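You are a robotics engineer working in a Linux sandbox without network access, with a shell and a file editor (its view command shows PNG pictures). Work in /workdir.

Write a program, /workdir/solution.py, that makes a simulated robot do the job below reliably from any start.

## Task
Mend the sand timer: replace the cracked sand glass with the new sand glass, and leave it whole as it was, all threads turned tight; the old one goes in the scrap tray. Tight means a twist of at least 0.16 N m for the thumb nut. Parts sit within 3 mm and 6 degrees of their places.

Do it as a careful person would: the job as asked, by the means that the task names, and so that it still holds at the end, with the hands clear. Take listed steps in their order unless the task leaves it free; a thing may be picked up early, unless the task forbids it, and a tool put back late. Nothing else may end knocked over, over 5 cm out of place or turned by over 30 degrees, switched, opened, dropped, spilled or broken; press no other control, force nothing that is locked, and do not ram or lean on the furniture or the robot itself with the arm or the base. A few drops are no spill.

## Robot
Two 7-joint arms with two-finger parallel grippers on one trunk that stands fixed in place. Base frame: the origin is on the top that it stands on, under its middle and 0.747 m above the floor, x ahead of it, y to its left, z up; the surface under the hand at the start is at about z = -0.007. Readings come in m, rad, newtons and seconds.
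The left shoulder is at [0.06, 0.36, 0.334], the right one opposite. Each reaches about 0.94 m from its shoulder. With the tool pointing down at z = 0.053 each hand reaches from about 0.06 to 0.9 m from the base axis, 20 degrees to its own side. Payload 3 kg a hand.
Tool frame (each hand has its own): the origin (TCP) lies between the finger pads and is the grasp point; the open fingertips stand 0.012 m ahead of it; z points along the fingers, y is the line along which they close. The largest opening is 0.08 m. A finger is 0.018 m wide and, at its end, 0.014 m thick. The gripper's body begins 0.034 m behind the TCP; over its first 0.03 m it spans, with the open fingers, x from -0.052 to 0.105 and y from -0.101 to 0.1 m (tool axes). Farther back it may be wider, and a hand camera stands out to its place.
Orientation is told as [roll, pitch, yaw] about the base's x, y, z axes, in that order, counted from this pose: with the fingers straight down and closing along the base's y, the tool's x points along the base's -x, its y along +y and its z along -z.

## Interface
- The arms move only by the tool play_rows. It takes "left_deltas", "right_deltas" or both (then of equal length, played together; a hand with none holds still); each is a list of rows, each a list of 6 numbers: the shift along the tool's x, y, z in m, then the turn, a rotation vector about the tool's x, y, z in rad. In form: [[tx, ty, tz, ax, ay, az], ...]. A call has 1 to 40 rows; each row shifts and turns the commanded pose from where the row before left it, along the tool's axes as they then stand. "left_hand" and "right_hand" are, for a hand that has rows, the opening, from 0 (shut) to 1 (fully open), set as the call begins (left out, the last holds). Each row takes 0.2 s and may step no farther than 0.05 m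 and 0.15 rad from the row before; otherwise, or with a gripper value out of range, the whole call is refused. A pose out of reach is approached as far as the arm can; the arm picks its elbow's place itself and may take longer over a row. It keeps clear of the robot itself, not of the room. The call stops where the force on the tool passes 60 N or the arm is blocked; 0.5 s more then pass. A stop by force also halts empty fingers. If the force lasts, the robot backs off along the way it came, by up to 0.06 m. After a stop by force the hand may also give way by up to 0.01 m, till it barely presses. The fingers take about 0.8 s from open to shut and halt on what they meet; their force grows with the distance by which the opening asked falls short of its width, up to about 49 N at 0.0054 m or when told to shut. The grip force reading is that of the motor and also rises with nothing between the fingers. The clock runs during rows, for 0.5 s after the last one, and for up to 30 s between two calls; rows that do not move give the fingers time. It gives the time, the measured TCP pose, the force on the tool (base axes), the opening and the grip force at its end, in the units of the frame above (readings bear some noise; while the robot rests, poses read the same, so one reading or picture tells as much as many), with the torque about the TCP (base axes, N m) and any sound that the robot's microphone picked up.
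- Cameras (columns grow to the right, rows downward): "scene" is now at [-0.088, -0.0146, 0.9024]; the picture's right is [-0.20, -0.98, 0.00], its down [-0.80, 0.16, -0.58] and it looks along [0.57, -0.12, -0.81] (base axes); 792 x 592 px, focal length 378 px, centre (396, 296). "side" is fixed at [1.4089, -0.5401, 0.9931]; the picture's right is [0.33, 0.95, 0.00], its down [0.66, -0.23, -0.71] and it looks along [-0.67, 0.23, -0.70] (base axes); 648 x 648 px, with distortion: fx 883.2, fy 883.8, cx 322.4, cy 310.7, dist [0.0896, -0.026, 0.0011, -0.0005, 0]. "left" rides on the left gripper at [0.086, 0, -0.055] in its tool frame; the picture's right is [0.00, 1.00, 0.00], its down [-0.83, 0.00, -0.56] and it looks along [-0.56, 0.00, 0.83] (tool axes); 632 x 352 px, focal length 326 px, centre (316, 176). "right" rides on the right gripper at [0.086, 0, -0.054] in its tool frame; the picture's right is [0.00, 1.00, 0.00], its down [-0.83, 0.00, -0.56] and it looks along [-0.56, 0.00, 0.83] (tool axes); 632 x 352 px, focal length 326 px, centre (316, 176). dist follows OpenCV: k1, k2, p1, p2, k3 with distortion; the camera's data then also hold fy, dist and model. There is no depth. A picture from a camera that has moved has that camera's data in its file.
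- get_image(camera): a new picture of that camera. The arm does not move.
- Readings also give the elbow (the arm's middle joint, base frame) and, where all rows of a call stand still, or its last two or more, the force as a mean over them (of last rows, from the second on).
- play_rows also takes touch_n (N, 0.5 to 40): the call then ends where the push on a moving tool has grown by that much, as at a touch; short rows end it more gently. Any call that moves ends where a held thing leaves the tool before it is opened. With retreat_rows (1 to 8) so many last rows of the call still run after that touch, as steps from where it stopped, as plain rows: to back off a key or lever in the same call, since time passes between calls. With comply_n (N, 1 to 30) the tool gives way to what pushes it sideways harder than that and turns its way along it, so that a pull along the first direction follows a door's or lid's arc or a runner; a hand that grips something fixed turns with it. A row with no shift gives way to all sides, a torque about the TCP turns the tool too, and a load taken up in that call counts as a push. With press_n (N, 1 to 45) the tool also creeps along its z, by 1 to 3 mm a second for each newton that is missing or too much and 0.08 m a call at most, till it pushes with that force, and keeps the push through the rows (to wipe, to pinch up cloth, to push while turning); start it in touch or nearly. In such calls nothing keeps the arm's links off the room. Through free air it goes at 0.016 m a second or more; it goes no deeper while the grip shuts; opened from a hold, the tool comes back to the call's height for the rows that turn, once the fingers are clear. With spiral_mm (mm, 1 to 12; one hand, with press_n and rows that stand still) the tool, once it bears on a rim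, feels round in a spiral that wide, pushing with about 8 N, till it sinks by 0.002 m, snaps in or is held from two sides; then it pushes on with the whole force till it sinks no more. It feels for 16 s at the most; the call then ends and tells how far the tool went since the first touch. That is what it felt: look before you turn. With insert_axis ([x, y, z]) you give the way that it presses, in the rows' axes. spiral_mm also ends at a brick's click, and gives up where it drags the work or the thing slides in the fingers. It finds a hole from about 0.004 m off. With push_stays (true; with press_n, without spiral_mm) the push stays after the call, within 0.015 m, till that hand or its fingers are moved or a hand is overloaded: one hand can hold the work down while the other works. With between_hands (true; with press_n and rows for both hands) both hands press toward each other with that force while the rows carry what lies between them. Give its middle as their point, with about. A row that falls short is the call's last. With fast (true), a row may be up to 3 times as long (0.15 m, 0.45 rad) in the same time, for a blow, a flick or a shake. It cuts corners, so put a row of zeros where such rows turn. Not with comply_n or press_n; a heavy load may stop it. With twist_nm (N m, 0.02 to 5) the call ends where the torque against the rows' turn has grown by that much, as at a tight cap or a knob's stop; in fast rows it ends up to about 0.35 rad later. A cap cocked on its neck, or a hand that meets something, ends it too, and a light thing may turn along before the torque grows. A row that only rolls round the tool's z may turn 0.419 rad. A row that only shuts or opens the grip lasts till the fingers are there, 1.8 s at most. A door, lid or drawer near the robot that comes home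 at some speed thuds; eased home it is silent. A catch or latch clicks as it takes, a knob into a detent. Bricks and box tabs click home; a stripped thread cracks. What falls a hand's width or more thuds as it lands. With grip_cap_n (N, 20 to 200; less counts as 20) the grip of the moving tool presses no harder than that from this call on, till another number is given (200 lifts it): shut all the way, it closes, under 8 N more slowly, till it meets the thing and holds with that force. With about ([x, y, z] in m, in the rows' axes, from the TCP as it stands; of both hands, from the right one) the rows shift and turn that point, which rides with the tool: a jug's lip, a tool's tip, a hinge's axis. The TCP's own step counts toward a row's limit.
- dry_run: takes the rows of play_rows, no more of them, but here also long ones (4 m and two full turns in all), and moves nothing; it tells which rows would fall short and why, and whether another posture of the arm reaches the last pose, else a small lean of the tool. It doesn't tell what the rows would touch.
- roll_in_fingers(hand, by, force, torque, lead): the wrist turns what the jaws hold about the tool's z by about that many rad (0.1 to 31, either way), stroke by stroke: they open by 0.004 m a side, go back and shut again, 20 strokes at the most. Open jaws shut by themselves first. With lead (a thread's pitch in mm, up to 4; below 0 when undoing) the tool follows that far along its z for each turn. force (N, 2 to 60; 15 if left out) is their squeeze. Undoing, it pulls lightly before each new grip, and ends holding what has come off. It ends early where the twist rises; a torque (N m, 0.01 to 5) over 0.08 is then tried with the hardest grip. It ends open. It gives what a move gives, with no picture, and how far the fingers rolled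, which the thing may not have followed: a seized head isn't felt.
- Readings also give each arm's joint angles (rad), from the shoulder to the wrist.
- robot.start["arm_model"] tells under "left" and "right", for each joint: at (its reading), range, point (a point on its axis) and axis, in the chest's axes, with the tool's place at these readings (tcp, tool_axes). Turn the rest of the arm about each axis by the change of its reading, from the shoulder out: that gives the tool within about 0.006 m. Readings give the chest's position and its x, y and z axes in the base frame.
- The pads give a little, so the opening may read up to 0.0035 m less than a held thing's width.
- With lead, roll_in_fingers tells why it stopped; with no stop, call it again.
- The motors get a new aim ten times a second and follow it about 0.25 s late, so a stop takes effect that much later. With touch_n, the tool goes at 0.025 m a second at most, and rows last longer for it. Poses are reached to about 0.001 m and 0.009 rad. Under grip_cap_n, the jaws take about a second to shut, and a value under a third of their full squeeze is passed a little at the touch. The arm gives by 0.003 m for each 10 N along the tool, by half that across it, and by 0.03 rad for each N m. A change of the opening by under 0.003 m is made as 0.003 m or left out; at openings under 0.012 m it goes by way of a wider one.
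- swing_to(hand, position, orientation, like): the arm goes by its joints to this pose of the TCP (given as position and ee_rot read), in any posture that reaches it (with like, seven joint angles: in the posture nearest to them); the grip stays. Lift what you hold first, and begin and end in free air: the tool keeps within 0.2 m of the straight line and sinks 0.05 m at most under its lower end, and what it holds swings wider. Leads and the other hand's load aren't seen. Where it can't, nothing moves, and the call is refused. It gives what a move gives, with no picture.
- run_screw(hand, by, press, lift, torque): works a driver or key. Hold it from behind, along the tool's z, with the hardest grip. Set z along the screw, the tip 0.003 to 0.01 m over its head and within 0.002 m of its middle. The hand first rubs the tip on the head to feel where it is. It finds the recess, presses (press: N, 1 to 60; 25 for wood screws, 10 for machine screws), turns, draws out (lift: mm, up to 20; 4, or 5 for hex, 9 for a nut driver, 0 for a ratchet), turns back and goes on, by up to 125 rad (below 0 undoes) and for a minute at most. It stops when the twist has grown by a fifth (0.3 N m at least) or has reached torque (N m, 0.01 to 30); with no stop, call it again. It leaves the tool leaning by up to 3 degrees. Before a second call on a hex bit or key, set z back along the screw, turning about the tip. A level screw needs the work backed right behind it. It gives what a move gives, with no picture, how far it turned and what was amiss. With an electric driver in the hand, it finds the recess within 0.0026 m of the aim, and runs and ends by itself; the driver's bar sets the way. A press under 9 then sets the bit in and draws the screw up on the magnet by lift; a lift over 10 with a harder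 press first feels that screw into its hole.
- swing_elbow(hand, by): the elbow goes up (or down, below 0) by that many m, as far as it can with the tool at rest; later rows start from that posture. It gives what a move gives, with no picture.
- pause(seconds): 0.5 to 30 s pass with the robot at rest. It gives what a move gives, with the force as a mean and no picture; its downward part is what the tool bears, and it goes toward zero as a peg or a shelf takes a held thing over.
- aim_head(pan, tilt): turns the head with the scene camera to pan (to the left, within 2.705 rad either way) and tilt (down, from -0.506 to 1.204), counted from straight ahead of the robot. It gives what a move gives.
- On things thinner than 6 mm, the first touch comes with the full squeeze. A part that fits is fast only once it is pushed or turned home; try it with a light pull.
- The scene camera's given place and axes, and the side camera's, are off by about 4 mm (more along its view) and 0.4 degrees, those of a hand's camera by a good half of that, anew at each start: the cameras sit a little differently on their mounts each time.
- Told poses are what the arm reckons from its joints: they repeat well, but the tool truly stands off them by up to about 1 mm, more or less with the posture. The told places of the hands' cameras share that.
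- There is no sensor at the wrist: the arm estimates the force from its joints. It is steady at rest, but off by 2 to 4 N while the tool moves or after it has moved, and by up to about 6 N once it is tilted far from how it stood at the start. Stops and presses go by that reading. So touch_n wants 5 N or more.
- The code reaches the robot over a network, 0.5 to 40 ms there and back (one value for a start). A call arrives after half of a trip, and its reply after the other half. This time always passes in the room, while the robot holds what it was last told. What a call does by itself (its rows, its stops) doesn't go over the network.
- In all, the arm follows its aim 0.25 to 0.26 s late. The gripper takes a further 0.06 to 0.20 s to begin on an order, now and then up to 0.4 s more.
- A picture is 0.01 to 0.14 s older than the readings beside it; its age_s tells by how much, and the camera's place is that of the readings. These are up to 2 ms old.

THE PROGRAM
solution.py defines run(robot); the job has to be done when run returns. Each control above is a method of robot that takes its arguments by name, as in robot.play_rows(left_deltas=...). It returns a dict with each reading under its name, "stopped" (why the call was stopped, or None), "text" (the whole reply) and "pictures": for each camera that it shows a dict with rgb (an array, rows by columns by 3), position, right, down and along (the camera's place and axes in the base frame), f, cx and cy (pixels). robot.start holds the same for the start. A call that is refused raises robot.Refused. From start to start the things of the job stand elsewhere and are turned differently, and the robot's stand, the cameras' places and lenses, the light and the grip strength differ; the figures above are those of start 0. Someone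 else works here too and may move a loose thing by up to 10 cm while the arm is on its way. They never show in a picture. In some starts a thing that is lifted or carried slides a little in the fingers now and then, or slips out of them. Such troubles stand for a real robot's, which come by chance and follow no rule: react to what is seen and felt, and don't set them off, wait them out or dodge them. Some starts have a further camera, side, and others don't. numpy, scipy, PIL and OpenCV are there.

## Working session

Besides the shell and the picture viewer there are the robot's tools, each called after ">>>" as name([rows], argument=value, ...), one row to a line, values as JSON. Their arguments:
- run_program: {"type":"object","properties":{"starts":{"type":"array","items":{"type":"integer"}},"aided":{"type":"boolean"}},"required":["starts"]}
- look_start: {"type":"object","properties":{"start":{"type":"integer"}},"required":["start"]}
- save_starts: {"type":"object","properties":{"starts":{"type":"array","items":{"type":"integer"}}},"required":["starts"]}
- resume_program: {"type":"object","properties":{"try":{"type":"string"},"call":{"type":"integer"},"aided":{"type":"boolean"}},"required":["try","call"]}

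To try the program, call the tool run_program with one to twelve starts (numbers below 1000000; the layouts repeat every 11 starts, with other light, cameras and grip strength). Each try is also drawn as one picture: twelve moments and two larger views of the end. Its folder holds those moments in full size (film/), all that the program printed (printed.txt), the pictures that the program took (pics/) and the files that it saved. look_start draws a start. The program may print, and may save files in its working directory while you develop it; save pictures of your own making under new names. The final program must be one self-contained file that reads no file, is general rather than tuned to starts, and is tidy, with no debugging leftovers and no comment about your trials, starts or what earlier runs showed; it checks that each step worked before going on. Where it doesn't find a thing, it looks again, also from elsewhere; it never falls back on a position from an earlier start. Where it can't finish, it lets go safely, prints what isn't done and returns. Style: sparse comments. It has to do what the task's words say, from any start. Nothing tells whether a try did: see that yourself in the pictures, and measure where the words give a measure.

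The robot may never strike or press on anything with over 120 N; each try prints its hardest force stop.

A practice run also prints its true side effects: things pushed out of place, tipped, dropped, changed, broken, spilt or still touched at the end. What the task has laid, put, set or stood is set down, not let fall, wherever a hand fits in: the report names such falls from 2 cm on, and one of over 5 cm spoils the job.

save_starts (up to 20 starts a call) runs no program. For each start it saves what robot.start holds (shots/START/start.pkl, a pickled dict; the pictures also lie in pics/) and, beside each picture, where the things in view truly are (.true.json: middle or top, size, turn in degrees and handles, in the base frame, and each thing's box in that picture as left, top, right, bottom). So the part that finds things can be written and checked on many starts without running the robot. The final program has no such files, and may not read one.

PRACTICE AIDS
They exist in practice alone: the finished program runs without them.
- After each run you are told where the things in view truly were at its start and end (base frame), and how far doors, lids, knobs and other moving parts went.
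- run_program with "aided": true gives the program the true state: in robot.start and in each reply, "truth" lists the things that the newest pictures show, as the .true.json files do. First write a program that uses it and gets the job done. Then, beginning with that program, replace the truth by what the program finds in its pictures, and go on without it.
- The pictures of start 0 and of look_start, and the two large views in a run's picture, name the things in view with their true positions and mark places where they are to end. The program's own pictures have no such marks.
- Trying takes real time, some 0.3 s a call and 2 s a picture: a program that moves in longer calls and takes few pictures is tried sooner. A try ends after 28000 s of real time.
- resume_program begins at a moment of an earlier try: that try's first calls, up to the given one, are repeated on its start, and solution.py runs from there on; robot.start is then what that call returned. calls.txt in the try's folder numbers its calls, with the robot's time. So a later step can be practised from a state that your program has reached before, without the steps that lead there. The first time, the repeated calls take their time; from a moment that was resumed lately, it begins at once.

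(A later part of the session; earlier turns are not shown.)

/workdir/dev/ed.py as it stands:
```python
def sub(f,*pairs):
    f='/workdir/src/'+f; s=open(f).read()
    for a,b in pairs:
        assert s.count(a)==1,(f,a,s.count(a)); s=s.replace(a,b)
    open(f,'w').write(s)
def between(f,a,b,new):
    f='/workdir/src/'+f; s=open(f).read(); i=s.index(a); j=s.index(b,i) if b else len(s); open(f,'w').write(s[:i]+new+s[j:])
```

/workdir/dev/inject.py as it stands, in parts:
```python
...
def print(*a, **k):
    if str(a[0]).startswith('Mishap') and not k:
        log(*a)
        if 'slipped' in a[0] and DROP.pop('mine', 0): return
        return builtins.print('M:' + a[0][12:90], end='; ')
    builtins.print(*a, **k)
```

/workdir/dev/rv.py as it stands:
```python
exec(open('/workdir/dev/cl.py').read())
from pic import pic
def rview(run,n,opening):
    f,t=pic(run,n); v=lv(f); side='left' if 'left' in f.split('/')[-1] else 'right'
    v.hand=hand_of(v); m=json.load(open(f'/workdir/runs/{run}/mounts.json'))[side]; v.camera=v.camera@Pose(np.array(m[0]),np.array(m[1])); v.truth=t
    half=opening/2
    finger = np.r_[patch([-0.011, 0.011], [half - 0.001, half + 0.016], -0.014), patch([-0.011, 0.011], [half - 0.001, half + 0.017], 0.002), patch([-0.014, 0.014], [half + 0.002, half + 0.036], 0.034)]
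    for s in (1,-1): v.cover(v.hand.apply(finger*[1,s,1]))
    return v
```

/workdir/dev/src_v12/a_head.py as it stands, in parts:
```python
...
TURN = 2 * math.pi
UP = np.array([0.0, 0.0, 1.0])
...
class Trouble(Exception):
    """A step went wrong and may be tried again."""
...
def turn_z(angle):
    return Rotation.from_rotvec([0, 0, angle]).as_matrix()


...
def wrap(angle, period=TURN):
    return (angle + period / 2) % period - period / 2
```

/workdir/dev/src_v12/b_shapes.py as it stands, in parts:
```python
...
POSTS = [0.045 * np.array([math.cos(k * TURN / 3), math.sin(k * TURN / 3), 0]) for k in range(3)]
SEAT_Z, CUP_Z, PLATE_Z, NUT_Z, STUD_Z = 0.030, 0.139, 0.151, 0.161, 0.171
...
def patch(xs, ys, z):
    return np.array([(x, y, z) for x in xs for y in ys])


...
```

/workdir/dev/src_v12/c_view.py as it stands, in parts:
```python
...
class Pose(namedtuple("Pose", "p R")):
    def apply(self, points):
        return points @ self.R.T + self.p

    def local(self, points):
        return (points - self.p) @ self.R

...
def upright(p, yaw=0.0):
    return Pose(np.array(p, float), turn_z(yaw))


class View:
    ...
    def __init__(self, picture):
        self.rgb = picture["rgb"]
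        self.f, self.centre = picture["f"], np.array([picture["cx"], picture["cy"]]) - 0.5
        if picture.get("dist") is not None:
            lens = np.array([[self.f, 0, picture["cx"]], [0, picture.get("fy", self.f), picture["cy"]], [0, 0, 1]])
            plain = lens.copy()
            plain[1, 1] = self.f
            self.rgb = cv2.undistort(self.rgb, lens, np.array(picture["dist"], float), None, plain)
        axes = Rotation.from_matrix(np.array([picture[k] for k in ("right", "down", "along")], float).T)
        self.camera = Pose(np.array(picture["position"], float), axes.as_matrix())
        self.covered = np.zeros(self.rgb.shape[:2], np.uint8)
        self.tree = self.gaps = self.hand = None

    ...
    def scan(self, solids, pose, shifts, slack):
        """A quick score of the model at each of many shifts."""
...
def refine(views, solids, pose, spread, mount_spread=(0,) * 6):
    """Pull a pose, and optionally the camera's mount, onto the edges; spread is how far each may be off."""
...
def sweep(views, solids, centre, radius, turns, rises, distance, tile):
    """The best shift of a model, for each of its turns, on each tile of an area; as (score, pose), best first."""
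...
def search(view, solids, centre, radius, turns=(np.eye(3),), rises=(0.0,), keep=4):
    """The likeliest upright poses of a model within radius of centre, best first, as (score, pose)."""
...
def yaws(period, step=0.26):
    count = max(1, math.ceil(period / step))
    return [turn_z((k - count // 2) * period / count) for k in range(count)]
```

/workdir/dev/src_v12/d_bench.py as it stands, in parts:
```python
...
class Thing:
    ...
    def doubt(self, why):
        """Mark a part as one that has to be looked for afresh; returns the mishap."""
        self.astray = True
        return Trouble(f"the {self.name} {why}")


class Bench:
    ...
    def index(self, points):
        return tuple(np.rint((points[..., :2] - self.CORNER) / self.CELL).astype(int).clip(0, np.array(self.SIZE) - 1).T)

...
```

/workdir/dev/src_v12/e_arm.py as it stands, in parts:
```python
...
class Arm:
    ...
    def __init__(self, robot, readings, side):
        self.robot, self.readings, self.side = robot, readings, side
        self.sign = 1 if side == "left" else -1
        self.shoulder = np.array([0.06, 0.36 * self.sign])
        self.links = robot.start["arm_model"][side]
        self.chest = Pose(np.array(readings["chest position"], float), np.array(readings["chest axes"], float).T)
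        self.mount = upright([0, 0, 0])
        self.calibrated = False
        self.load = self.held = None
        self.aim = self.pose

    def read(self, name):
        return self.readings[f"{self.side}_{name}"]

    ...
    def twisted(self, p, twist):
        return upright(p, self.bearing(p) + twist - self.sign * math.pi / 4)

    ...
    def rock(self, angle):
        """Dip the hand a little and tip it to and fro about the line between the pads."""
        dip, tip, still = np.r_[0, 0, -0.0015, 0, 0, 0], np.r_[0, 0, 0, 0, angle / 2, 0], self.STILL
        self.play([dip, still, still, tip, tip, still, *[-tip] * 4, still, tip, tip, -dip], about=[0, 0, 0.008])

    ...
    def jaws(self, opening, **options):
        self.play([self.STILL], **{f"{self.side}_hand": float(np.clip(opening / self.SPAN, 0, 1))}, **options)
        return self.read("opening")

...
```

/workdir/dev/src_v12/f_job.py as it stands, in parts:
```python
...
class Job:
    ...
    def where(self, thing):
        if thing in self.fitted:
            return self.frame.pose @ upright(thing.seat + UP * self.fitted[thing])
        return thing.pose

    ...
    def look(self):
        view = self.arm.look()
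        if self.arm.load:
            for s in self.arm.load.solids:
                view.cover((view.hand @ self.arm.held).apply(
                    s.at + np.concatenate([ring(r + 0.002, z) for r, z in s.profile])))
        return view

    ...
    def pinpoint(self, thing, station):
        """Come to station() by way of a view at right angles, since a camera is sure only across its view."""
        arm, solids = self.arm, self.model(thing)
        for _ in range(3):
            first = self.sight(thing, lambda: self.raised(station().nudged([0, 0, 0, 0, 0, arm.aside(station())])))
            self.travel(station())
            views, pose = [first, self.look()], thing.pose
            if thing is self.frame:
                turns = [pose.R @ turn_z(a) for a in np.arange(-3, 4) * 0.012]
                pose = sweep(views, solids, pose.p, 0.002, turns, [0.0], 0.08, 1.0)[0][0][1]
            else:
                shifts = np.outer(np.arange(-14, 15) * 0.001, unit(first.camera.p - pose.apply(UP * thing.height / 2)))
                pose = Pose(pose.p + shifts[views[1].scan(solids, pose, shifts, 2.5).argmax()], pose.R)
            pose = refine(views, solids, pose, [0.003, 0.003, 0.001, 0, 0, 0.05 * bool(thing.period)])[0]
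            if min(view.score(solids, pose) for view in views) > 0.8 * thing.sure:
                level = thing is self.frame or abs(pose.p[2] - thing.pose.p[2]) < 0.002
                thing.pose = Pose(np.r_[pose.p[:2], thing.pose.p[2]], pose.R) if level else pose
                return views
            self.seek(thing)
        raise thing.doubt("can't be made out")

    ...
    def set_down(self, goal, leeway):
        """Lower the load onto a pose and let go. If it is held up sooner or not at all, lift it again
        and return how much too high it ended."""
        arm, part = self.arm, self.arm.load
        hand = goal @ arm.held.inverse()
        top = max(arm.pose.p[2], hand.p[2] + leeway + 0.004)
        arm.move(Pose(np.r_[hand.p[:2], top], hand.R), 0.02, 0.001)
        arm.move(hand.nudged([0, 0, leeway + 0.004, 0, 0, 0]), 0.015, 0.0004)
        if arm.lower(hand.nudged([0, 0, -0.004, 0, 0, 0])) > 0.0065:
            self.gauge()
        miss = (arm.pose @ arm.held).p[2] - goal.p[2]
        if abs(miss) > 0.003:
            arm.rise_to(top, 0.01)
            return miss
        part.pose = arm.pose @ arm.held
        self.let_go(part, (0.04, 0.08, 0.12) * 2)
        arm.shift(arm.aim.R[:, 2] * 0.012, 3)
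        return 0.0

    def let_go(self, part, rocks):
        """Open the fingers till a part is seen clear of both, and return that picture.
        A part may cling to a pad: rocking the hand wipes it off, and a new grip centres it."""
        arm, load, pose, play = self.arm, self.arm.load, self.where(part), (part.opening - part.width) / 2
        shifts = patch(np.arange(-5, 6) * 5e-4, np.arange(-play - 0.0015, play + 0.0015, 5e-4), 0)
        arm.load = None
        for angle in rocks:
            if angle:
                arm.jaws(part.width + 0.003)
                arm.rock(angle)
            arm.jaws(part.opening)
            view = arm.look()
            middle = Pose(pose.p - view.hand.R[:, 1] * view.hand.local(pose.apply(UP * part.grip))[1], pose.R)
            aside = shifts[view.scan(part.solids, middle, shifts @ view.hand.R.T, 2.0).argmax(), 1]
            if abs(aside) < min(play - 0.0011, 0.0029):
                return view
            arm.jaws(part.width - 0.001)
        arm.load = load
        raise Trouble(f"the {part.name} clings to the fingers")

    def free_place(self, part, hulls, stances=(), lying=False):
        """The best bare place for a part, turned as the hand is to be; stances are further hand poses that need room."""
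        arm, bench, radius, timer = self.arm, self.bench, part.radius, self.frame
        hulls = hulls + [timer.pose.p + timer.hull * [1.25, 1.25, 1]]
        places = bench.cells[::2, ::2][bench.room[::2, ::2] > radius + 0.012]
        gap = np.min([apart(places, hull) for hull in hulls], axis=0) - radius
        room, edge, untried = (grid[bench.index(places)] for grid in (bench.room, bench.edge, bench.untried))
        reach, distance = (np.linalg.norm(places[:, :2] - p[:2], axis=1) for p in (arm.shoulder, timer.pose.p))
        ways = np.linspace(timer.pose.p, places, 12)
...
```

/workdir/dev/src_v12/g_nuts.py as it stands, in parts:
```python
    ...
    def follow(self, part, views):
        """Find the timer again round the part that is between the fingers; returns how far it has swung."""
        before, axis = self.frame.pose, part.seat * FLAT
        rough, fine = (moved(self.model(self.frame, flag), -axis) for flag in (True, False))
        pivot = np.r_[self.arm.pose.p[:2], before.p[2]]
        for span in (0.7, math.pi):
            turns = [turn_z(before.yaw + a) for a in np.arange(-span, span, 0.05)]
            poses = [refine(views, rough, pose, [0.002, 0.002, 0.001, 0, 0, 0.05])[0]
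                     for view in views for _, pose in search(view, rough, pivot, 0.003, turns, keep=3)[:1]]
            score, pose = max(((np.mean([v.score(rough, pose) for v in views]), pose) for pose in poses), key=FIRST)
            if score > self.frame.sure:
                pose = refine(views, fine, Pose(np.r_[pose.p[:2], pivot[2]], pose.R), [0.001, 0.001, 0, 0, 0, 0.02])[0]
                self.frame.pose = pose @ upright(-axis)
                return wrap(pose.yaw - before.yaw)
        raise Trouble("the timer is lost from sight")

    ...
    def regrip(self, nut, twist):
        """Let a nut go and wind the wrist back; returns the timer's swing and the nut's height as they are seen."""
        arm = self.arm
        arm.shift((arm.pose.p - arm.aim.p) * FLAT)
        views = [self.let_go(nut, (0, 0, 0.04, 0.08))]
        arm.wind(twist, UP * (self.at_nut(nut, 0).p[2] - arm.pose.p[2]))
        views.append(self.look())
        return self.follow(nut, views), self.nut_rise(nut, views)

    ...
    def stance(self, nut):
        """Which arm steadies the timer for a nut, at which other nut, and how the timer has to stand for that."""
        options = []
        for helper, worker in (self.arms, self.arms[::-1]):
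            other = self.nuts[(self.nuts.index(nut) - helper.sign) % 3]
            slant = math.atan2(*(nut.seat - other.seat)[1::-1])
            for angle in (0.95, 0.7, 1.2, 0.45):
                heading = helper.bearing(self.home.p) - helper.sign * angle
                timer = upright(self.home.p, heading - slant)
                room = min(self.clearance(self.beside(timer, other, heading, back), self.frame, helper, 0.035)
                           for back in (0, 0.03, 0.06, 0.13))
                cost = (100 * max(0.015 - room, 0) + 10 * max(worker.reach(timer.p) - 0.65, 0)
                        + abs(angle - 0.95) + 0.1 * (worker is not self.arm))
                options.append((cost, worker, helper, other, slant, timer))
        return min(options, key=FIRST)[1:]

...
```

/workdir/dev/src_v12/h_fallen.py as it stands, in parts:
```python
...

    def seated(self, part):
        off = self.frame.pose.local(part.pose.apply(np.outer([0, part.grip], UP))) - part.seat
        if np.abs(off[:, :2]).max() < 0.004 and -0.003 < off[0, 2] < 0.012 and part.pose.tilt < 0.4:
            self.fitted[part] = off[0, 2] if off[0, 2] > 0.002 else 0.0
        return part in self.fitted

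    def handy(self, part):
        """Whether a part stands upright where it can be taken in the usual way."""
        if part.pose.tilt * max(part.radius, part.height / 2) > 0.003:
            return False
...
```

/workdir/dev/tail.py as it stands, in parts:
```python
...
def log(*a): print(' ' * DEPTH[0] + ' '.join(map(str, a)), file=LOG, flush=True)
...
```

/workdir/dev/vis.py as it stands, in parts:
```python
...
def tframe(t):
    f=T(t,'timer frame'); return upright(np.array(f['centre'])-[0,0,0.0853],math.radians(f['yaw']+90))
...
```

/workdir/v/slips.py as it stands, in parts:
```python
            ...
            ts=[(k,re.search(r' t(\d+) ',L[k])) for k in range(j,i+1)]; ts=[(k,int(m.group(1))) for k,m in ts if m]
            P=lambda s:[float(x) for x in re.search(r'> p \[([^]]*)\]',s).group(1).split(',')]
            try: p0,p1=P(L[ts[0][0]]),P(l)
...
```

View /tmp/m.png

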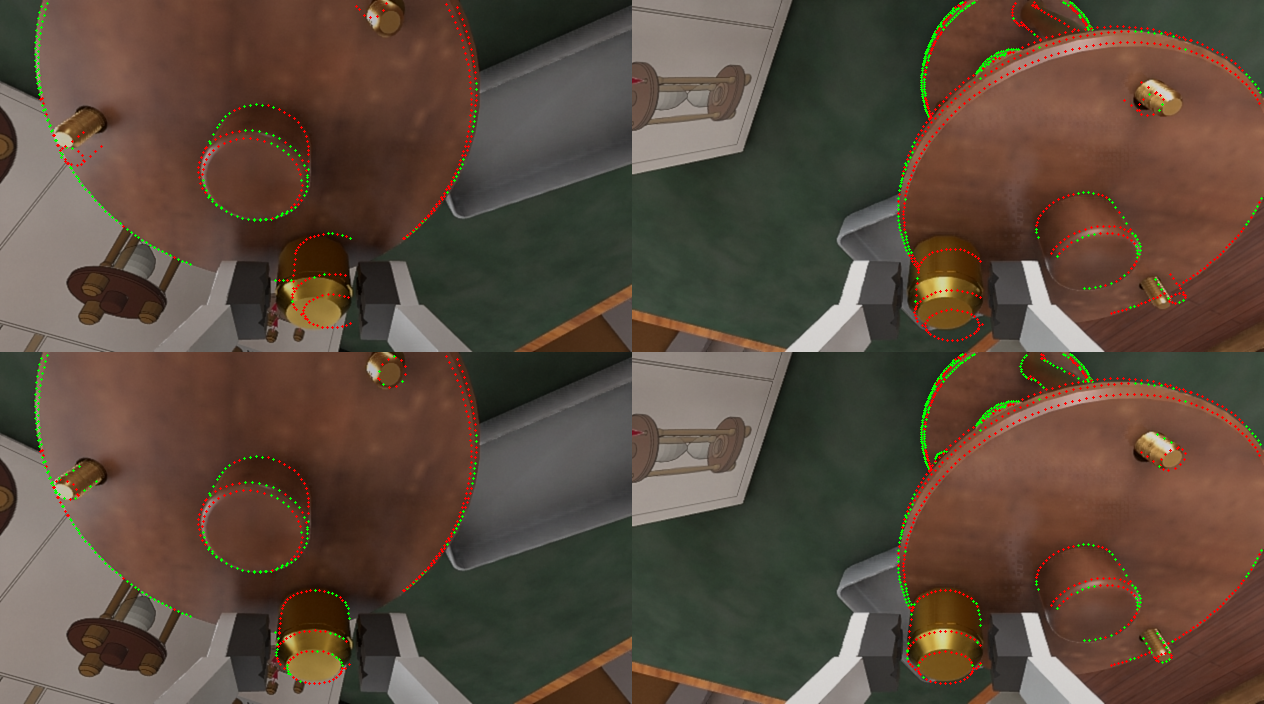

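```bash
cd /workdir && export OMP_NUM_THREADS=1 OPENBLAS_NUM_THREADS=1; python - <<'EOF'
exec(open('dev/ed.py').read())
sub('g_nuts.py',('''                pose = refine(views, fine, Pose(np.r_[pose.p[:2], pivot[2]], pose.R), [0.001, 0.001, 0, 0, 0, 0.02])[0]
''','''                yaw = pose.yaw + np.cross(pose.R @ axis, pivot - pose.p)[2] / (POSTS[0] @ POSTS[0])
                pose = sweep(views, fine, pivot, 0.002, [turn_z(yaw) @ R for R in yaws(0.1, 0.012)], [0.0], 0.08, 1.0)[0][0][1]
                pose = refine(views, fine, pose, [0.001, 0.001, 0, 0, 0, 0.02])[0]
'''),
('''        views = [self.let_go(nut, (0, 0, 0.04, 0.08))]
''','''        views = [self.let_go(nut, upright(np.r_[arm.pose.p[:2], self.where(nut).p[2]]), (0, 0, 0.04, 0.08))]
'''),
('''            other = self.nuts[(self.nuts.index(nut) - helper.sign) % 3]
''','''            other = max(self.nuts, key=lambda each: helper.sign * np.cross(each.seat, nut.seat)[2])
'''))
between('f_job.py','    def let_go(','    def free_place(','''    def let_go(self, part, pose, rocks):
        """Open the fingers till a part is seen clear of both, and return that picture.
        A part may cling to a pad: rocking the hand wipes it off, and a new grip centres it."""
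        arm, load, play = self.arm, self.arm.load, (part.opening - part.width) / 2
        shifts = patch(np.arange(-7, 8) * 5e-4, np.arange(-play - 0.002, play + 0.002, 5e-4), 0) @ arm.aim.R.T
        arm.load = None
        for angle in rocks:
            if angle:
                arm.jaws(part.width + 0.003)
                arm.rock(angle)
            arm.jaws(part.opening)
            view = arm.look()
            scores = view.scan(part.solids, pose, shifts, 2.0)
            if scores.max() < 0.8 * part.sure:
                raise part.doubt("doesn't stay put") if load else Trouble(f"the {part.name} isn't between the fingers")
            aside = view.hand.local(pose.apply(UP * part.grip) + shifts[scores.argmax()])[1]
            if abs(aside) < min(play - 0.0011, 0.003):
                return view
            arm.jaws(part.width - 0.001)
        arm.load = load
        raise Trouble(f"the {part.name} clings to the fingers")

''')
sub('f_job.py',('self.let_go(part, (0.04','self.let_go(part, part.pose, (0.04'),
('''                turns = [pose.R @ turn_z(a) for a in np.arange(-3, 4) * 0.012]
                pose = sweep(views, solids, pose.p, 0.002, turns, [0.0], 0.08, 1.0)[0][0][1]
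''','''                pose = sweep(views, solids, pose.p, 0.002, [pose.R @ R for R in yaws(0.1, 0.012)], [0.0], 0.08, 1.0)[0][0][1]
'''))
sub('h_fallen.py',('''    def seated(self, part):
''','''    def seated(self, part):
        """Whether a part is in its place after all; for a nut, any free stud will do."""
        arm, frame = self.arm, self.frame
        if part in self.nuts and part.pose.p[2] > frame.pose.p[2] + PLATE_Z:
            self.pinpoint(frame, lambda: arm.twisted(frame.pose.apply(UP * 0.23), arm.sign * 0.4))
            other = min((nut for nut in self.nuts if nut not in self.fitted),
                        key=lambda nut: np.linalg.norm(frame.pose.apply(nut.seat) - part.pose.p))
            part.seat, other.seat = other.seat, part.seat
'''),('''        off = self.frame.pose.local(part.pose.apply(np.outer''','''        off = frame.pose.local(part.pose.apply(np.outer'''))
EOF
cat > dev/t_follow.py <<'EOF'
exec(open('/workdir/dev/rv.py').read())
import re,time,types
rng=np.random.default_rng(int(sys.argv[1])); out=[]
class R: 
    start={'arm_model':{'left':0,'right':0},'chest position':[0,0,0.334],'chest axes':np.eye(3),**{f'{s}_{k}':[0,0,0] for s in ('left','right') for k in ('position','ee_rot')}}
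for f in sorted(glob.glob('/workdir/runs/070*/log.txt'))[int(sys.argv[1])::2]:
    run=f.split('/')[-2]; imgs=[]; on={0,1,2}; last=None
    for l in open(f,errors='ignore'):
        m=re.search(r'\. (\d+) get_image',l)
        if m: imgs.append(int(m.group(1)))
        m=re.search(r'> p \[([^]]*)\]',l)
        if m: p=np.array(eval(m.group(1)))/1000
        m=re.search(r'> (park|start_nut) (first|second|third)',l)
        if m: (on.discard if m.group(1)=='park' else on.add)(['first','second','third'].index(m.group(2)))
        m=re.search(r'= follow (first|second|third).*-> (\S+) s\S+ rise (\S+) nut \[(.*?)\]y(\S+) ERR\[(.*)\]y(\S+)',l)
        if m and (rng.random()<0.06 or abs(float(m.group(7)))>1.0):
            k=['first','second','third'].index(m.group(1)); job=Job(R); job.arm=job.arms[0]; job.readings['left_position']=p
            for j,n in enumerate(job.nuts):
                if j not in on: job.fitted.pop(n)
            job.fitted[job.nuts[k]]=float(m.group(3))/1000
            yaw=math.radians(float(m.group(5))); q=np.array(eval(m.group(4)))/1000
            old=upright(q,yaw)@upright(-job.nuts[k].seat-UP*job.fitted[job.nuts[k]])
            job.frame.pose=upright(old.p,yaw-float(m.group(2)))
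            vs=[rview(run,n,0.0287) for n in imgs[-2:]]; t0=time.time()
            job.follow(job.nuts[k],vs); t=tframe(vs[1].truth); e=lambda P:(np.round((P.p-t.p)[:2]*1000,1).tolist(),round(math.degrees(wrap(P.yaw-t.yaw,TURN/3)),1))
            print(run,imgs[-1],len(on),'old',e(old),'new',e(job.frame.pose),'%.1fs'%(time.time()-t0))
EOF
python dev/t_follow.py 0 > /tmp/a.txt & python dev/t_follow.py 1 > /tmp/b.txt; wait; cat /tmp/a.txt /tmp/b.txt | cut -c10-
```

```text
102 204 3 old ([-0.0, 0.6], -0.0) new ([0.1, 0.6], -0.2) 1.8s
102 213 3 old ([-0.3, 0.6], 0.6) new ([-0.2, 0.6], 0.5) 1.8s
102 319 2 old ([-0.5, 0.6], 0.0) new ([-0.5, 0.6], 0.0) 1.8s
102 337 2 old ([0.1, 0.1], 0.5) new ([0.1, 0.1], 0.7) 1.7s
102 431 1 old ([-0.0, 0.7], 0.9) new ([-0.1, 0.7], 0.9) 1.6s
102 1036 3 old ([0.3, 1.1], 0.4) new ([0.4, 1.1], 0.3) 1.9s
104 221 3 old ([-0.3, 0.5], 0.5) new ([-0.3, 0.4], 0.7) 1.8s
104 872 2 old ([-1.0, -0.0], 0.1) new ([-1.0, 0.0], -0.0) 1.8s
106 200 3 old ([0.4, 0.1], -0.0) new ([0.2, 0.2], 0.2) 1.8s
106 227 3 old ([0.6, 0.3], 0.2) new ([0.5, 0.3], 0.3) 1.7s
106 245 3 old ([-0.0, 0.2], -0.5) new ([-0.1, 0.2], -0.3) 1.8s
106 884 2 old ([-0.5, 0.2], 0.1) new ([-0.6, 0.3], 0.0) 1.6s
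106 920 2 old ([-0.1, 0.3], -0.2) new ([-0.1, 0.3], -0.3) 1.6s
106 1026 3 old ([-0.1, -0.0], -0.2) new ([-0.1, -0.0], -0.2) 1.7s
108 404 1 old ([0.6, -0.2], -1.9) new ([0.6, -0.2], -1.3) 1.7s
108 422 1 old ([0.1, -0.3], 6.6) new ([0.0, 0.2], 0.3) 1.5s
110 305 2 old ([-0.2, 0.2], -0.1) new ([-0.3, 0.3], -0.1) 1.7s
112 771 1 old ([-0.6, 1.2], 0.1) new ([-0.2, 1.2], -0.6) 1.5s
103 277 3 old ([-0.9, 0.7], -0.1) new ([-1.0, 0.7], -0.1) 1.8s
103 820 1 old ([-0.9, 0.5], -0.7) new ([-1.4, 0.4], 0.1) 1.6s
105 236 3 old ([-1.1, -0.2], -0.1) new ([-1.2, -0.2], 0.0) 1.9s
105 503 1 old ([-1.2, 0.4], 0.1) new ([-1.2, 0.3], 0.1) 1.6s
105 983 2 old ([-0.8, -0.3], 0.4) new ([-0.8, -0.2], 0.5) 1.8s
107 823 1 old ([0.4, -0.6], 1.3) new ([0.3, -0.4], 0.9) 1.6s
109 327 2 old ([0.5, -0.0], 0.2) new ([0.5, -0.1], 0.2) 1.7s
109 430 1 old ([-0.2, -0.1], -0.3) new ([-0.7, 0.4], 0.7) 1.5s
109 830 1 old ([-0.6, 0.3], -0.3) new ([-0.6, 0.3], -0.3) 1.6s
109 1086 3 old ([0.2, 0.6], -0.1) new ([0.2, 0.6], -0.2) 1.7s
111 312 2 old ([-0.0, -0.2], 0.1) new ([0.1, -0.3], 0.1) 1.7s
111 445 1 old ([-0.1, 0.2], 0.0) new ([-0.0, 0.2], -0.1) 1.5s
111 797 1 old ([0.0, 0.6], -0.5) new ([0.0, 0.6], -0.6) 1.5s
111 866 2 old ([-0.2, 0.2], 0.2) new ([-0.3, 0.2], 0.0) 1.7s
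111 958 3 old ([0.4, -0.5], 0.1) new ([0.4, -0.6], 0.1) 1.7s
113 323 2 old ([-0.3, -0.1], 1.2) new ([-0.4, -0.1], 1.1) 1.7s
113 341 2 old ([-0.3, -0.6], 1.0) new ([-0.3, -0.3], 0.4) 1.7s
113 377 2 old ([-0.8, -0.3], 1.2) new ([-0.7, -0.2], 0.9) 1.7s
113 436 1 old ([-0.1, -1.1], 0.0) new ([-0.1, -1.2], 0.0) 1.7s
113 870 2 old ([-0.4, -0.9], 0.8) new ([-0.4, -0.9], 0.8) 1.8s
113 888 2 old ([-0.2, -0.8], 1.1) new ([-0.2, -0.8], 1.3) 1.7s
113 906 2 old ([-0.3, -0.5], 1.5) new ([-0.3, -0.5], 1.5) 1.7s
113 986 3 old ([0.4, -0.5], 0.7) new ([0.4, -0.5], 0.6) 1.9s
113 1022 3 old ([-0.0, -0.8], 0.5) new ([0.0, -0.8], 0.6) 1.9s
```

```bash
cd /workdir && cat mk.sh && wc -l src/*.py && ./mk.sh && python -m pyflakes solution.py; python -c "import ast;ast.parse(open('/workdir/solution.py').read())"; ls runs | tail -5
```

```text
#!/bin/bash
cd /workdir; cat src/[a-z]_*.py "$@" > solution.py; python -m py_compile solution.py && wc -l solution.py
    50 src/a_head.py
   123 src/b_shapes.py
   212 src/c_view.py
   117 src/d_bench.py
   260 src/e_arm.py
   506 src/f_job.py
   266 src/g_nuts.py
   332 src/h_fallen.py
   108 src/i_main.py
  1974 total
1974 solution.py
070_start109
070_start110
070_start111
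070_start112
070_start113
python3.13: No module named pyflakes
```

```bash
cd /workdir && cat src/a_head.py src/b_shapes.py src/c_view.py
```

```text
"""Replace the cracked glass of a sand timer with the new one and screw the timer together again."""
import math
from collections import namedtuple
from operator import itemgetter

import cv2
import numpy as np
from scipy import ndimage
from scipy.optimize import least_squares
from scipy.spatial import cKDTree
from scipy.spatial.transform import Rotation

TURN = 2 * math.pi
UP = np.array([0.0, 0.0, 1.0])
FLAT = np.array([1.0, 1.0, 0.0])
FIRST = itemgetter(0)


class Trouble(Exception):
    """A step went wrong and may be tried again."""


class Dropped(Exception):
    """The held part has left the fingers."""


class Stuck(Exception):
    """The job can't go on."""


def turn_z(angle):
    return Rotation.from_rotvec([0, 0, angle]).as_matrix()


def turn_y(angle):
    return Rotation.from_rotvec([0, angle, 0]).as_matrix()


def turn_x(angle):
    return Rotation.from_rotvec([angle, 0, 0]).as_matrix()


def unit(v):
    return v / (np.linalg.norm(v, axis=-1, keepdims=True) + 1e-12)


def wrap(angle, period=TURN):
    return (angle + period / 2) % period - period / 2


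# ---------------------------------------------------------------- shapes

# A turned solid: its profile runs from the foot up as (radius, height); one point alone is a ring.
# A profile of (x, y, z) points is a wire.
Solid = namedtuple("Solid", "profile at opaque drawn")


def solid(profile_mm, at=(0, 0, 0), opaque=True):
    return Solid(np.array(profile_mm, float) / 1000, np.array(at, float), opaque, True)


def blind(solids):
    """The same solids as things that only hide others."""
    return [s._replace(drawn=False) for s in solids]


def moved(solids, by):
    return [s._replace(at=s.at + by) for s in solids]


POSTS = [0.045 * np.array([math.cos(k * TURN / 3), math.sin(k * TURN / 3), 0]) for k in range(3)]
SEAT_Z, CUP_Z, PLATE_Z, NUT_Z, STUD_Z = 0.030, 0.139, 0.151, 0.161, 0.171
NUT_H, CUP_H, PLATE_H, GLASS_H = 0.020, 0.011, 0.026, 0.116

NUT = [solid([(3, 0), (11.5, 0), (11.5, 16), (8, 20), (0, 20)])]
CUP = [solid([(16.2, 0), (24.2, 0), (24.2, 11), (0, 11)])]
DISC = [solid([(0, 0), (55.8, 0), (57.8, 2), (57.8, 8), (55.8, 10), (0, 10)]),
        solid([(12.9, 10), (12.9, 24.7), (11.6, 26), (0, 26)])]
HOLES = [solid([(3.6, 10)], p, False) for p in POSTS]
PLATE = DISC + HOLES
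STUDS = [solid([(2.6, 151), (2.6, 171), (0, 171)], p) for p in POSTS]
BASE = [solid([(0, 16), (58, 16), (58, 28), (56, 30), (0, 30)]),
        solid([(24, 30), (24, 37), (16.2, 37)])]
FRAME = BASE + STUDS + [solid([(6.8, 30), (6.8, 34), (5.1, 38), (5.1, 143), (6.8, 147), (6.8, 151), (0, 151)], p)
                        for p in POSTS]
BULB = [(14.8, 10), (17.5, 14), (21.6, 19), (23, 24), (23.2, 29), (22.9, 34), (20.9, 40), (16.4, 47), (7.9, 54),
        (3.3, 58)]
GLASS = [solid([(14.8, 2)] + BULB + [(r, 116 - z) for r, z in BULB[-2::-1]] + [(14.8, 114), (13, 116), (0, 116)],
               opaque=False)]
SAND = [solid([(22.3, 31)], opaque=False)] + blind([solid([(13.5, 1), (13.5, 10), (17, 15), (20.5, 21), (22, 32)])])
TRAY = [solid([(math.copysign(43, math.cos(a)) + 12 * math.cos(a), math.copysign(73, math.sin(a)) + 12 * math.sin(a), 30)
               for a in np.radians([q + d for q in range(0, 360, 90) for d in (1, 45, 89)] + [1])], opaque=False)]
BOARD = [solid([(100, 130, 14), (-100, 130, 14), (-100, -130, 14), (100, -130, 14), (100, 130, 14)], opaque=False)]


def ring(radius, z=0.0, count=24):
    a = np.linspace(0, TURN, count, endpoint=False)
    return np.c_[radius * np.cos(a), radius * np.sin(a), np.full(count, z)]


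def patch(xs, ys, z):
    return np.array([(x, y, z) for x in xs for y in ys])


def surface(solids, step=0.006):
    points = []
    for s in solids:
        for start, end in zip(s.profile[:-1], s.profile[1:]):
            for x in np.linspace(start, end, 2 + int(np.linalg.norm(end - start) / step)):
                points.append(s.at + (ring(*x, 4 + int(TURN * x[0] / step)) if len(x) == 2 else x[None]))
    return np.concatenate(points)


def outline(solids, eye, step):
    """Points and tangents of the creases and silhouettes that are seen from eye."""
    points, tangents = [], []

    def add_line(start, end):
        count = max(1, int(np.linalg.norm(np.cross(end - start, unit(eye - start))) / step))
        points.append(start + np.outer((np.arange(count) + 0.5) / count, end - start))
        tangents.append(np.tile(unit(end - start), (count, 1)))

    for s in solids:
        if not s.drawn:
            continue
        if s.profile.shape[1] == 3:
            for start, end in zip(s.profile[:-1], s.profile[1:]):
                add_line(s.at + start, s.at + end)
            continue
        r, z = s.profile.T
        e = eye - s.at
        rho, phi = math.hypot(e[0], e[1]) + 1e-9, math.atan2(e[1], e[0])
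        normal = unit(np.c_[np.diff(z), -np.diff(r)])
        level = normal[:, 1] * (e[2] - z[:-1]) - normal[:, 0] * r[:-1]
        for k in np.flatnonzero(r > 0):
            a = np.linspace(-math.pi, math.pi, max(12, int(TURN * r[k] / step)), endpoint=False)
            front = [normal[j, 0] * rho * np.cos(a) + level[j] > 0 for j in (k - 1, k) if 0 <= j < len(normal)]
            if len(front) == 2 and normal[k - 1] @ normal[k] > 0.85:
                a = a[front[0] != front[1]]
            elif front and s.opaque:
                a = a[front[0] | front[-1]]
            c, n = np.cos(a + phi), np.sin(a + phi)
            points.append(s.at + np.c_[r[k] * c, r[k] * n, np.full(len(a), z[k])])
            tangents.append(np.c_[-n, c, 0 * a])
        for j in np.flatnonzero(np.abs(level) < np.abs(normal[:, 0]) * rho):
            half = math.acos(-level[j] / (normal[j, 0] * rho))
            for a in (phi - half, phi + half):
                add_line(*(s.at + np.c_[r[j:j + 2] * math.cos(a), r[j:j + 2] * math.sin(a), z[j:j + 2]]))
    points, tangents = np.concatenate(points), np.concatenate(tangents)
    seen = ~hidden(points, solids, eye)
    return points[seen], tangents[seen]


def hidden(points, solids, eye):
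    """Which points lie behind the opaque solids, each taken as a stack of slightly smaller drums."""
    ray = eye - points
    ray[np.abs(ray[:, 2]) < 1e-9, 2] = 1e-9
    flat = (ray[:, :2] ** 2).sum(1) + 1e-12
    out = np.zeros(len(points), bool)
    for s in solids:
        if not s.opaque:
            continue
        q = points - s.at
        nearest = -(q[:, :2] * ray[:, :2]).sum(1) / flat
        for (r0, z0), (r1, z1) in zip(s.profile[:-1], s.profile[1:]):
            if z1 - z0 > 0.001:
                t0, t1 = (z0 + 3e-4 - q[:, 2]) / ray[:, 2], (z1 - 3e-4 - q[:, 2]) / ray[:, 2]
                low, high = np.maximum(np.minimum(t0, t1), 0), np.minimum(np.maximum(t0, t1), 1)
                at = q[:, :2] + ray[:, :2] * np.clip(nearest, low, high)[:, None]
                out |= (low < high) & (np.hypot(*at.T) < min(r0, r1) - 3e-4)
    return out


# ---------------------------------------------------------------- seeing

class Pose(namedtuple("Pose", "p R")):
    def apply(self, points):
        return points @ self.R.T + self.p

    def local(self, points):
        return (points - self.p) @ self.R

    def __matmul__(self, other):
        return Pose(self.apply(other.p), self.R @ other.R)

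    def inverse(self):
        return Pose(self.local(np.zeros(3)), self.R.T)

    def nudged(self, d):
        """Shifted in the outer axes and turned about its own."""
        return Pose(self.p + d[:3], self.R @ Rotation.from_rotvec(d[3:]).as_matrix())

    @property
    def yaw(self):
        return math.atan2(self.R[1, 0], self.R[0, 0])

    @property
    def tilt(self):
        return math.acos(np.clip(self.R[2, 2], -1, 1))


def upright(p, yaw=0.0):
    return Pose(np.array(p, float), turn_z(yaw))


class View:
    """A picture, its camera and its edges."""
    BINS = 8

    def __init__(self, picture):
        self.rgb = picture["rgb"]
        self.f, self.centre = picture["f"], np.array([picture["cx"], picture["cy"]]) - 0.5
        if picture.get("dist") is not None:
            lens = np.array([[self.f, 0, picture["cx"]], [0, picture.get("fy", self.f), picture["cy"]], [0, 0, 1]])
            plain = lens.copy()
            plain[1, 1] = self.f
            self.rgb = cv2.undistort(self.rgb, lens, np.array(picture["dist"], float), None, plain)
        axes = Rotation.from_matrix(np.array([picture[k] for k in ("right", "down", "along")], float).T)
        self.camera = Pose(np.array(picture["position"], float), axes.as_matrix())
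        self.covered = np.zeros(self.rgb.shape[:2], np.uint8)
        self.tree = self.gaps = self.hand = None

    def project(self, points, camera=None):
        q = (camera or self.camera).local(points)
        return q[..., :2] / np.maximum(q[..., 2:], 1e-3) * self.f + self.centre

    def on_level(self, pixels, z):
        ray = np.concatenate([(pixels - self.centre) / self.f, np.ones(np.shape(pixels)[:-1] + (1,))], -1)
        ray = ray @ self.camera.R.T
        return self.camera.p + ray * (z - self.camera.p[2]) / np.minimum(ray[..., 2:], -1e-3)

    def cover(self, points):
        cv2.fillConvexPoly(self.covered, cv2.convexHull(np.int32(self.project(points).clip(-9999, 9999))), 1)

    def frames(self, pixels):
        (height, width), col, row = self.covered.shape, pixels[..., 0], pixels[..., 1]
        return (col > 1.5) & (col < width - 2.5) & (row > 1.5) & (row < height - 2.5)

    def cells(self, pixels):
        """Rows and columns of pixels, and whether each is in open view."""
        height, width = self.covered.shape
        col, row = np.moveaxis(np.rint(pixels).astype(int), -1, 0)
        row, col = row.clip(0, height - 1), col.clip(0, width - 1)
        return row, col, self.frames(pixels) & (self.covered[row, col] == 0)

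    def find_edges(self):
        if self.tree is not None:
            return
        image = cv2.GaussianBlur(np.log(self.rgb.astype(np.float32) + 60), (0, 0), 0.9)
        gx, gy = (cv2.Scharr(image, cv2.CV_32F, *d) / 32 for d in ((1, 0), (0, 1)))
        xx, yy, xy = ((a * b).sum(2) for a, b in ((gx, gx), (gy, gy), (gx, gy)))
        power = np.sqrt(np.hypot(xx - yy, 2 * xy))
        row, col = np.nonzero(power > max(0.012, 3 * np.median(power)))
        angle = 0.5 * np.arctan2(2 * xy[row, col], (xx - yy)[row, col])
        normal = np.c_[np.cos(angle), np.sin(angle)]
        here = power[row, col]
        fore, aft = (ndimage.map_coordinates(power, [row + k * normal[:, 1], col + k * normal[:, 0]], order=1,
                                             mode="nearest") for k in (1, -1))
        peak = (here > fore) & (here >= aft)
        shift = 0.5 * (fore - aft)[peak] / (2 * here - fore - aft)[peak]
        self.edges = np.c_[col, row][peak] + normal[peak] * shift[:, None]
        self.angles = angle[peak]
        self.tree = cKDTree(self.keys(self.edges, self.angles))

    @staticmethod
    def keys(pixels, angles):
        return np.c_[pixels, 2.5 * np.cos(2 * angles), 2.5 * np.sin(2 * angles)]

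    def edge_gaps(self):
        """For each direction, the distance from every pixel to an edge that runs that way."""
        if self.gaps is None:
            self.find_edges()
            row, col, _ = self.cells(self.edges)
            self.gaps = np.empty((self.BINS,) + self.covered.shape, np.float32)
            for k in range(self.BINS):
                alike = np.abs(wrap(self.angles - k * math.pi / self.BINS, math.pi)) < 0.85 * math.pi / self.BINS
                blank = np.ones(self.covered.shape, np.uint8)
                blank[row[alike], col[alike]] = 0
                self.gaps[k] = cv2.distanceTransform(blank, cv2.DIST_L2, 3)
        return self.gaps

    def contour(self, solids, pose, spacing=2.0, camera=None):
        """The model's outline in its own axes, with each point's pixel and edge direction."""
        camera = camera or self.camera
        eye = pose.local(camera.p)
        step = spacing * np.linalg.norm(eye - solids[0].at) / self.f
        points, tangents = outline(solids, eye, step)
        pixels = self.project(pose.apply(points), camera)
        along = self.project(pose.apply(points + 1e-4 * tangents), camera) - pixels
        return points, pixels, np.arctan2(along[:, 0], -along[:, 1])

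    def match(self, solids, pose, camera=None):
        """Outline points in open view, their normals, the nearest like edges and the distances to them."""
        self.find_edges()
        points, pixels, angles = self.contour(solids, pose, camera=camera)
        keep = self.cells(pixels)[2]
        gap, index = self.tree.query(self.keys(pixels[keep], angles[keep]))
        normals = np.c_[np.cos(angles), np.sin(angles)][keep]
        return points[keep], normals, self.edges[index.clip(0, len(self.edges) - 1)], gap

    def hits(self, solids, pose):
        return np.exp(-(self.match(solids, pose)[3] / 1.6) ** 4)

    def score(self, solids, pose):
        """The share of the outline that lies on edges; 0 if too little of it is in view."""
        hits = self.hits(solids, pose)
        return float(hits.mean()) if len(hits) >= 12 else 0.0

    def yellowness(self, points):
        row, col, _ = self.cells(self.project(points))
        return float(np.median(np.log(self.rgb[row, col] + 20.0) @ [0.3, 0.7, -1]))

    def scan(self, solids, pose, shifts, slack):
        """A quick score of the model at each of many shifts."""
        gaps = self.edge_gaps()
        points, _, angles = self.contour(solids, pose, 3.0)
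        pick = np.linspace(0, len(points) - 1, min(len(points), 160)).astype(int)
        bins = np.rint(angles[pick] / math.pi * self.BINS).astype(int) % self.BINS
        row, col, seen = self.cells(self.project(pose.apply(points[pick]) + shifts[:, None]))
        hits = np.exp(-(gaps[bins, row, col] / slack) ** 2) * seen
        return hits.sum(1) / np.maximum(seen.sum(1), 0.5 * len(pick))


def refine(views, solids, pose, spread, mount_spread=(0,) * 6):
    """Pull a pose, and optionally the camera's mount, onto the edges; spread is how far each may be off."""
    spread = np.r_[spread, mount_spread].astype(float)
    free = np.flatnonzero(spread)
    change = np.zeros(12)

    def placed(d):
        mount = upright([0, 0, 0]).nudged(d[6:])
        return pose.nudged(d[:6]), [v.camera @ mount for v in views]

    for reach in (3.0, 2.2, 1.6, 1.4):
        now, cameras = placed(change)
        pairs = []
        for view, camera in zip(views, cameras):
            points, normals, edges, gap = view.match(solids, now, camera)
            near = gap < reach + 0.5
            pairs.append((points[near], normals[near], edges[near]))

        def errors(x):
            change[free] = x * spread[free]
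            now, cameras = placed(change)
            out = [((view.project(now.apply(points), camera) - edges) * normals).sum(1)
                   for view, camera, (points, normals, edges) in zip(views, cameras, pairs)]
            out = np.concatenate(out) / (reach / 3)
            return np.r_[np.sign(out) * np.sqrt(np.log1p(out ** 2)) * 0.6, x]

        change[free] = least_squares(errors, change[free] / spread[free], diff_step=None, max_nfev=12).x * spread[free]
    return placed(change)[0], upright([0, 0, 0]).nudged(change[6:])


def sweep(views, solids, centre, radius, turns, rises, distance, tile):
    """The best shift of a model, for each of its turns, on each tile of an area; as (score, pose), best first."""
    middle_height = UP * max(s.at[2] + s.profile[:, -1].max() for s in solids) / 2
    step = min(2.5 * distance / views[0].f, max(radius / 3, 5e-4))
    across = max(1, math.ceil(2 * radius / (tile * distance)))
    half = math.ceil(radius / across / step)
    line = np.arange(-half, half + 1) * step
    grid = np.stack(np.meshgrid(line, line, rises, indexing="ij"), -1)
    shifts, corners = grid.reshape(-1, 3), grid[::half, ::half, 0].reshape(-1, 3) + middle_height
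    tiles = ((np.arange(across) + 0.5) / across * 2 - 1) * radius
    found = []
    for middle in centre + patch(tiles, tiles, 0):
        seeing = [view for view in views if across == 1 or view.frames(view.project(middle + corners)).any()]
        if seeing and np.linalg.norm(middle - centre) <= radius * (1 + 1 / across):
            for R in turns:
                scores = sum(view.scan(solids, Pose(middle, R), shifts, 2.5) for view in seeing)
                found.append((scores.max() - 0.5 * np.median(scores), Pose(middle + shifts[scores.argmax()], R)))
    return sorted(found, key=FIRST, reverse=True), step


def search(view, solids, centre, radius, turns=(np.eye(3),), rises=(0.0,), keep=4):
    """The likeliest upright poses of a model within radius of centre, best first, as (score, pose)."""
    top = centre + UP * max(s.at[2] + s.profile[:, -1].max() for s in solids)
    found, step = sweep([view], solids, centre, radius, turns, rises, np.linalg.norm(view.camera.p - top), 0.18)
    spread = [2 * step, 2 * step, 0.003, 0, 0, 0.15 if len(turns) > 1 else 0.03]
    poses = [refine([view], solids, pose, spread)[0] for _, pose in found[:keep]]
    return sorted(((view.score(solids, pose), pose) for pose in poses), key=FIRST, reverse=True) or [(0.0, upright(centre))]


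def yaws(period, step=0.26):
    count = max(1, math.ceil(period / step))
    return [turn_z((k - count // 2) * period / count) for k in range(count)]
```

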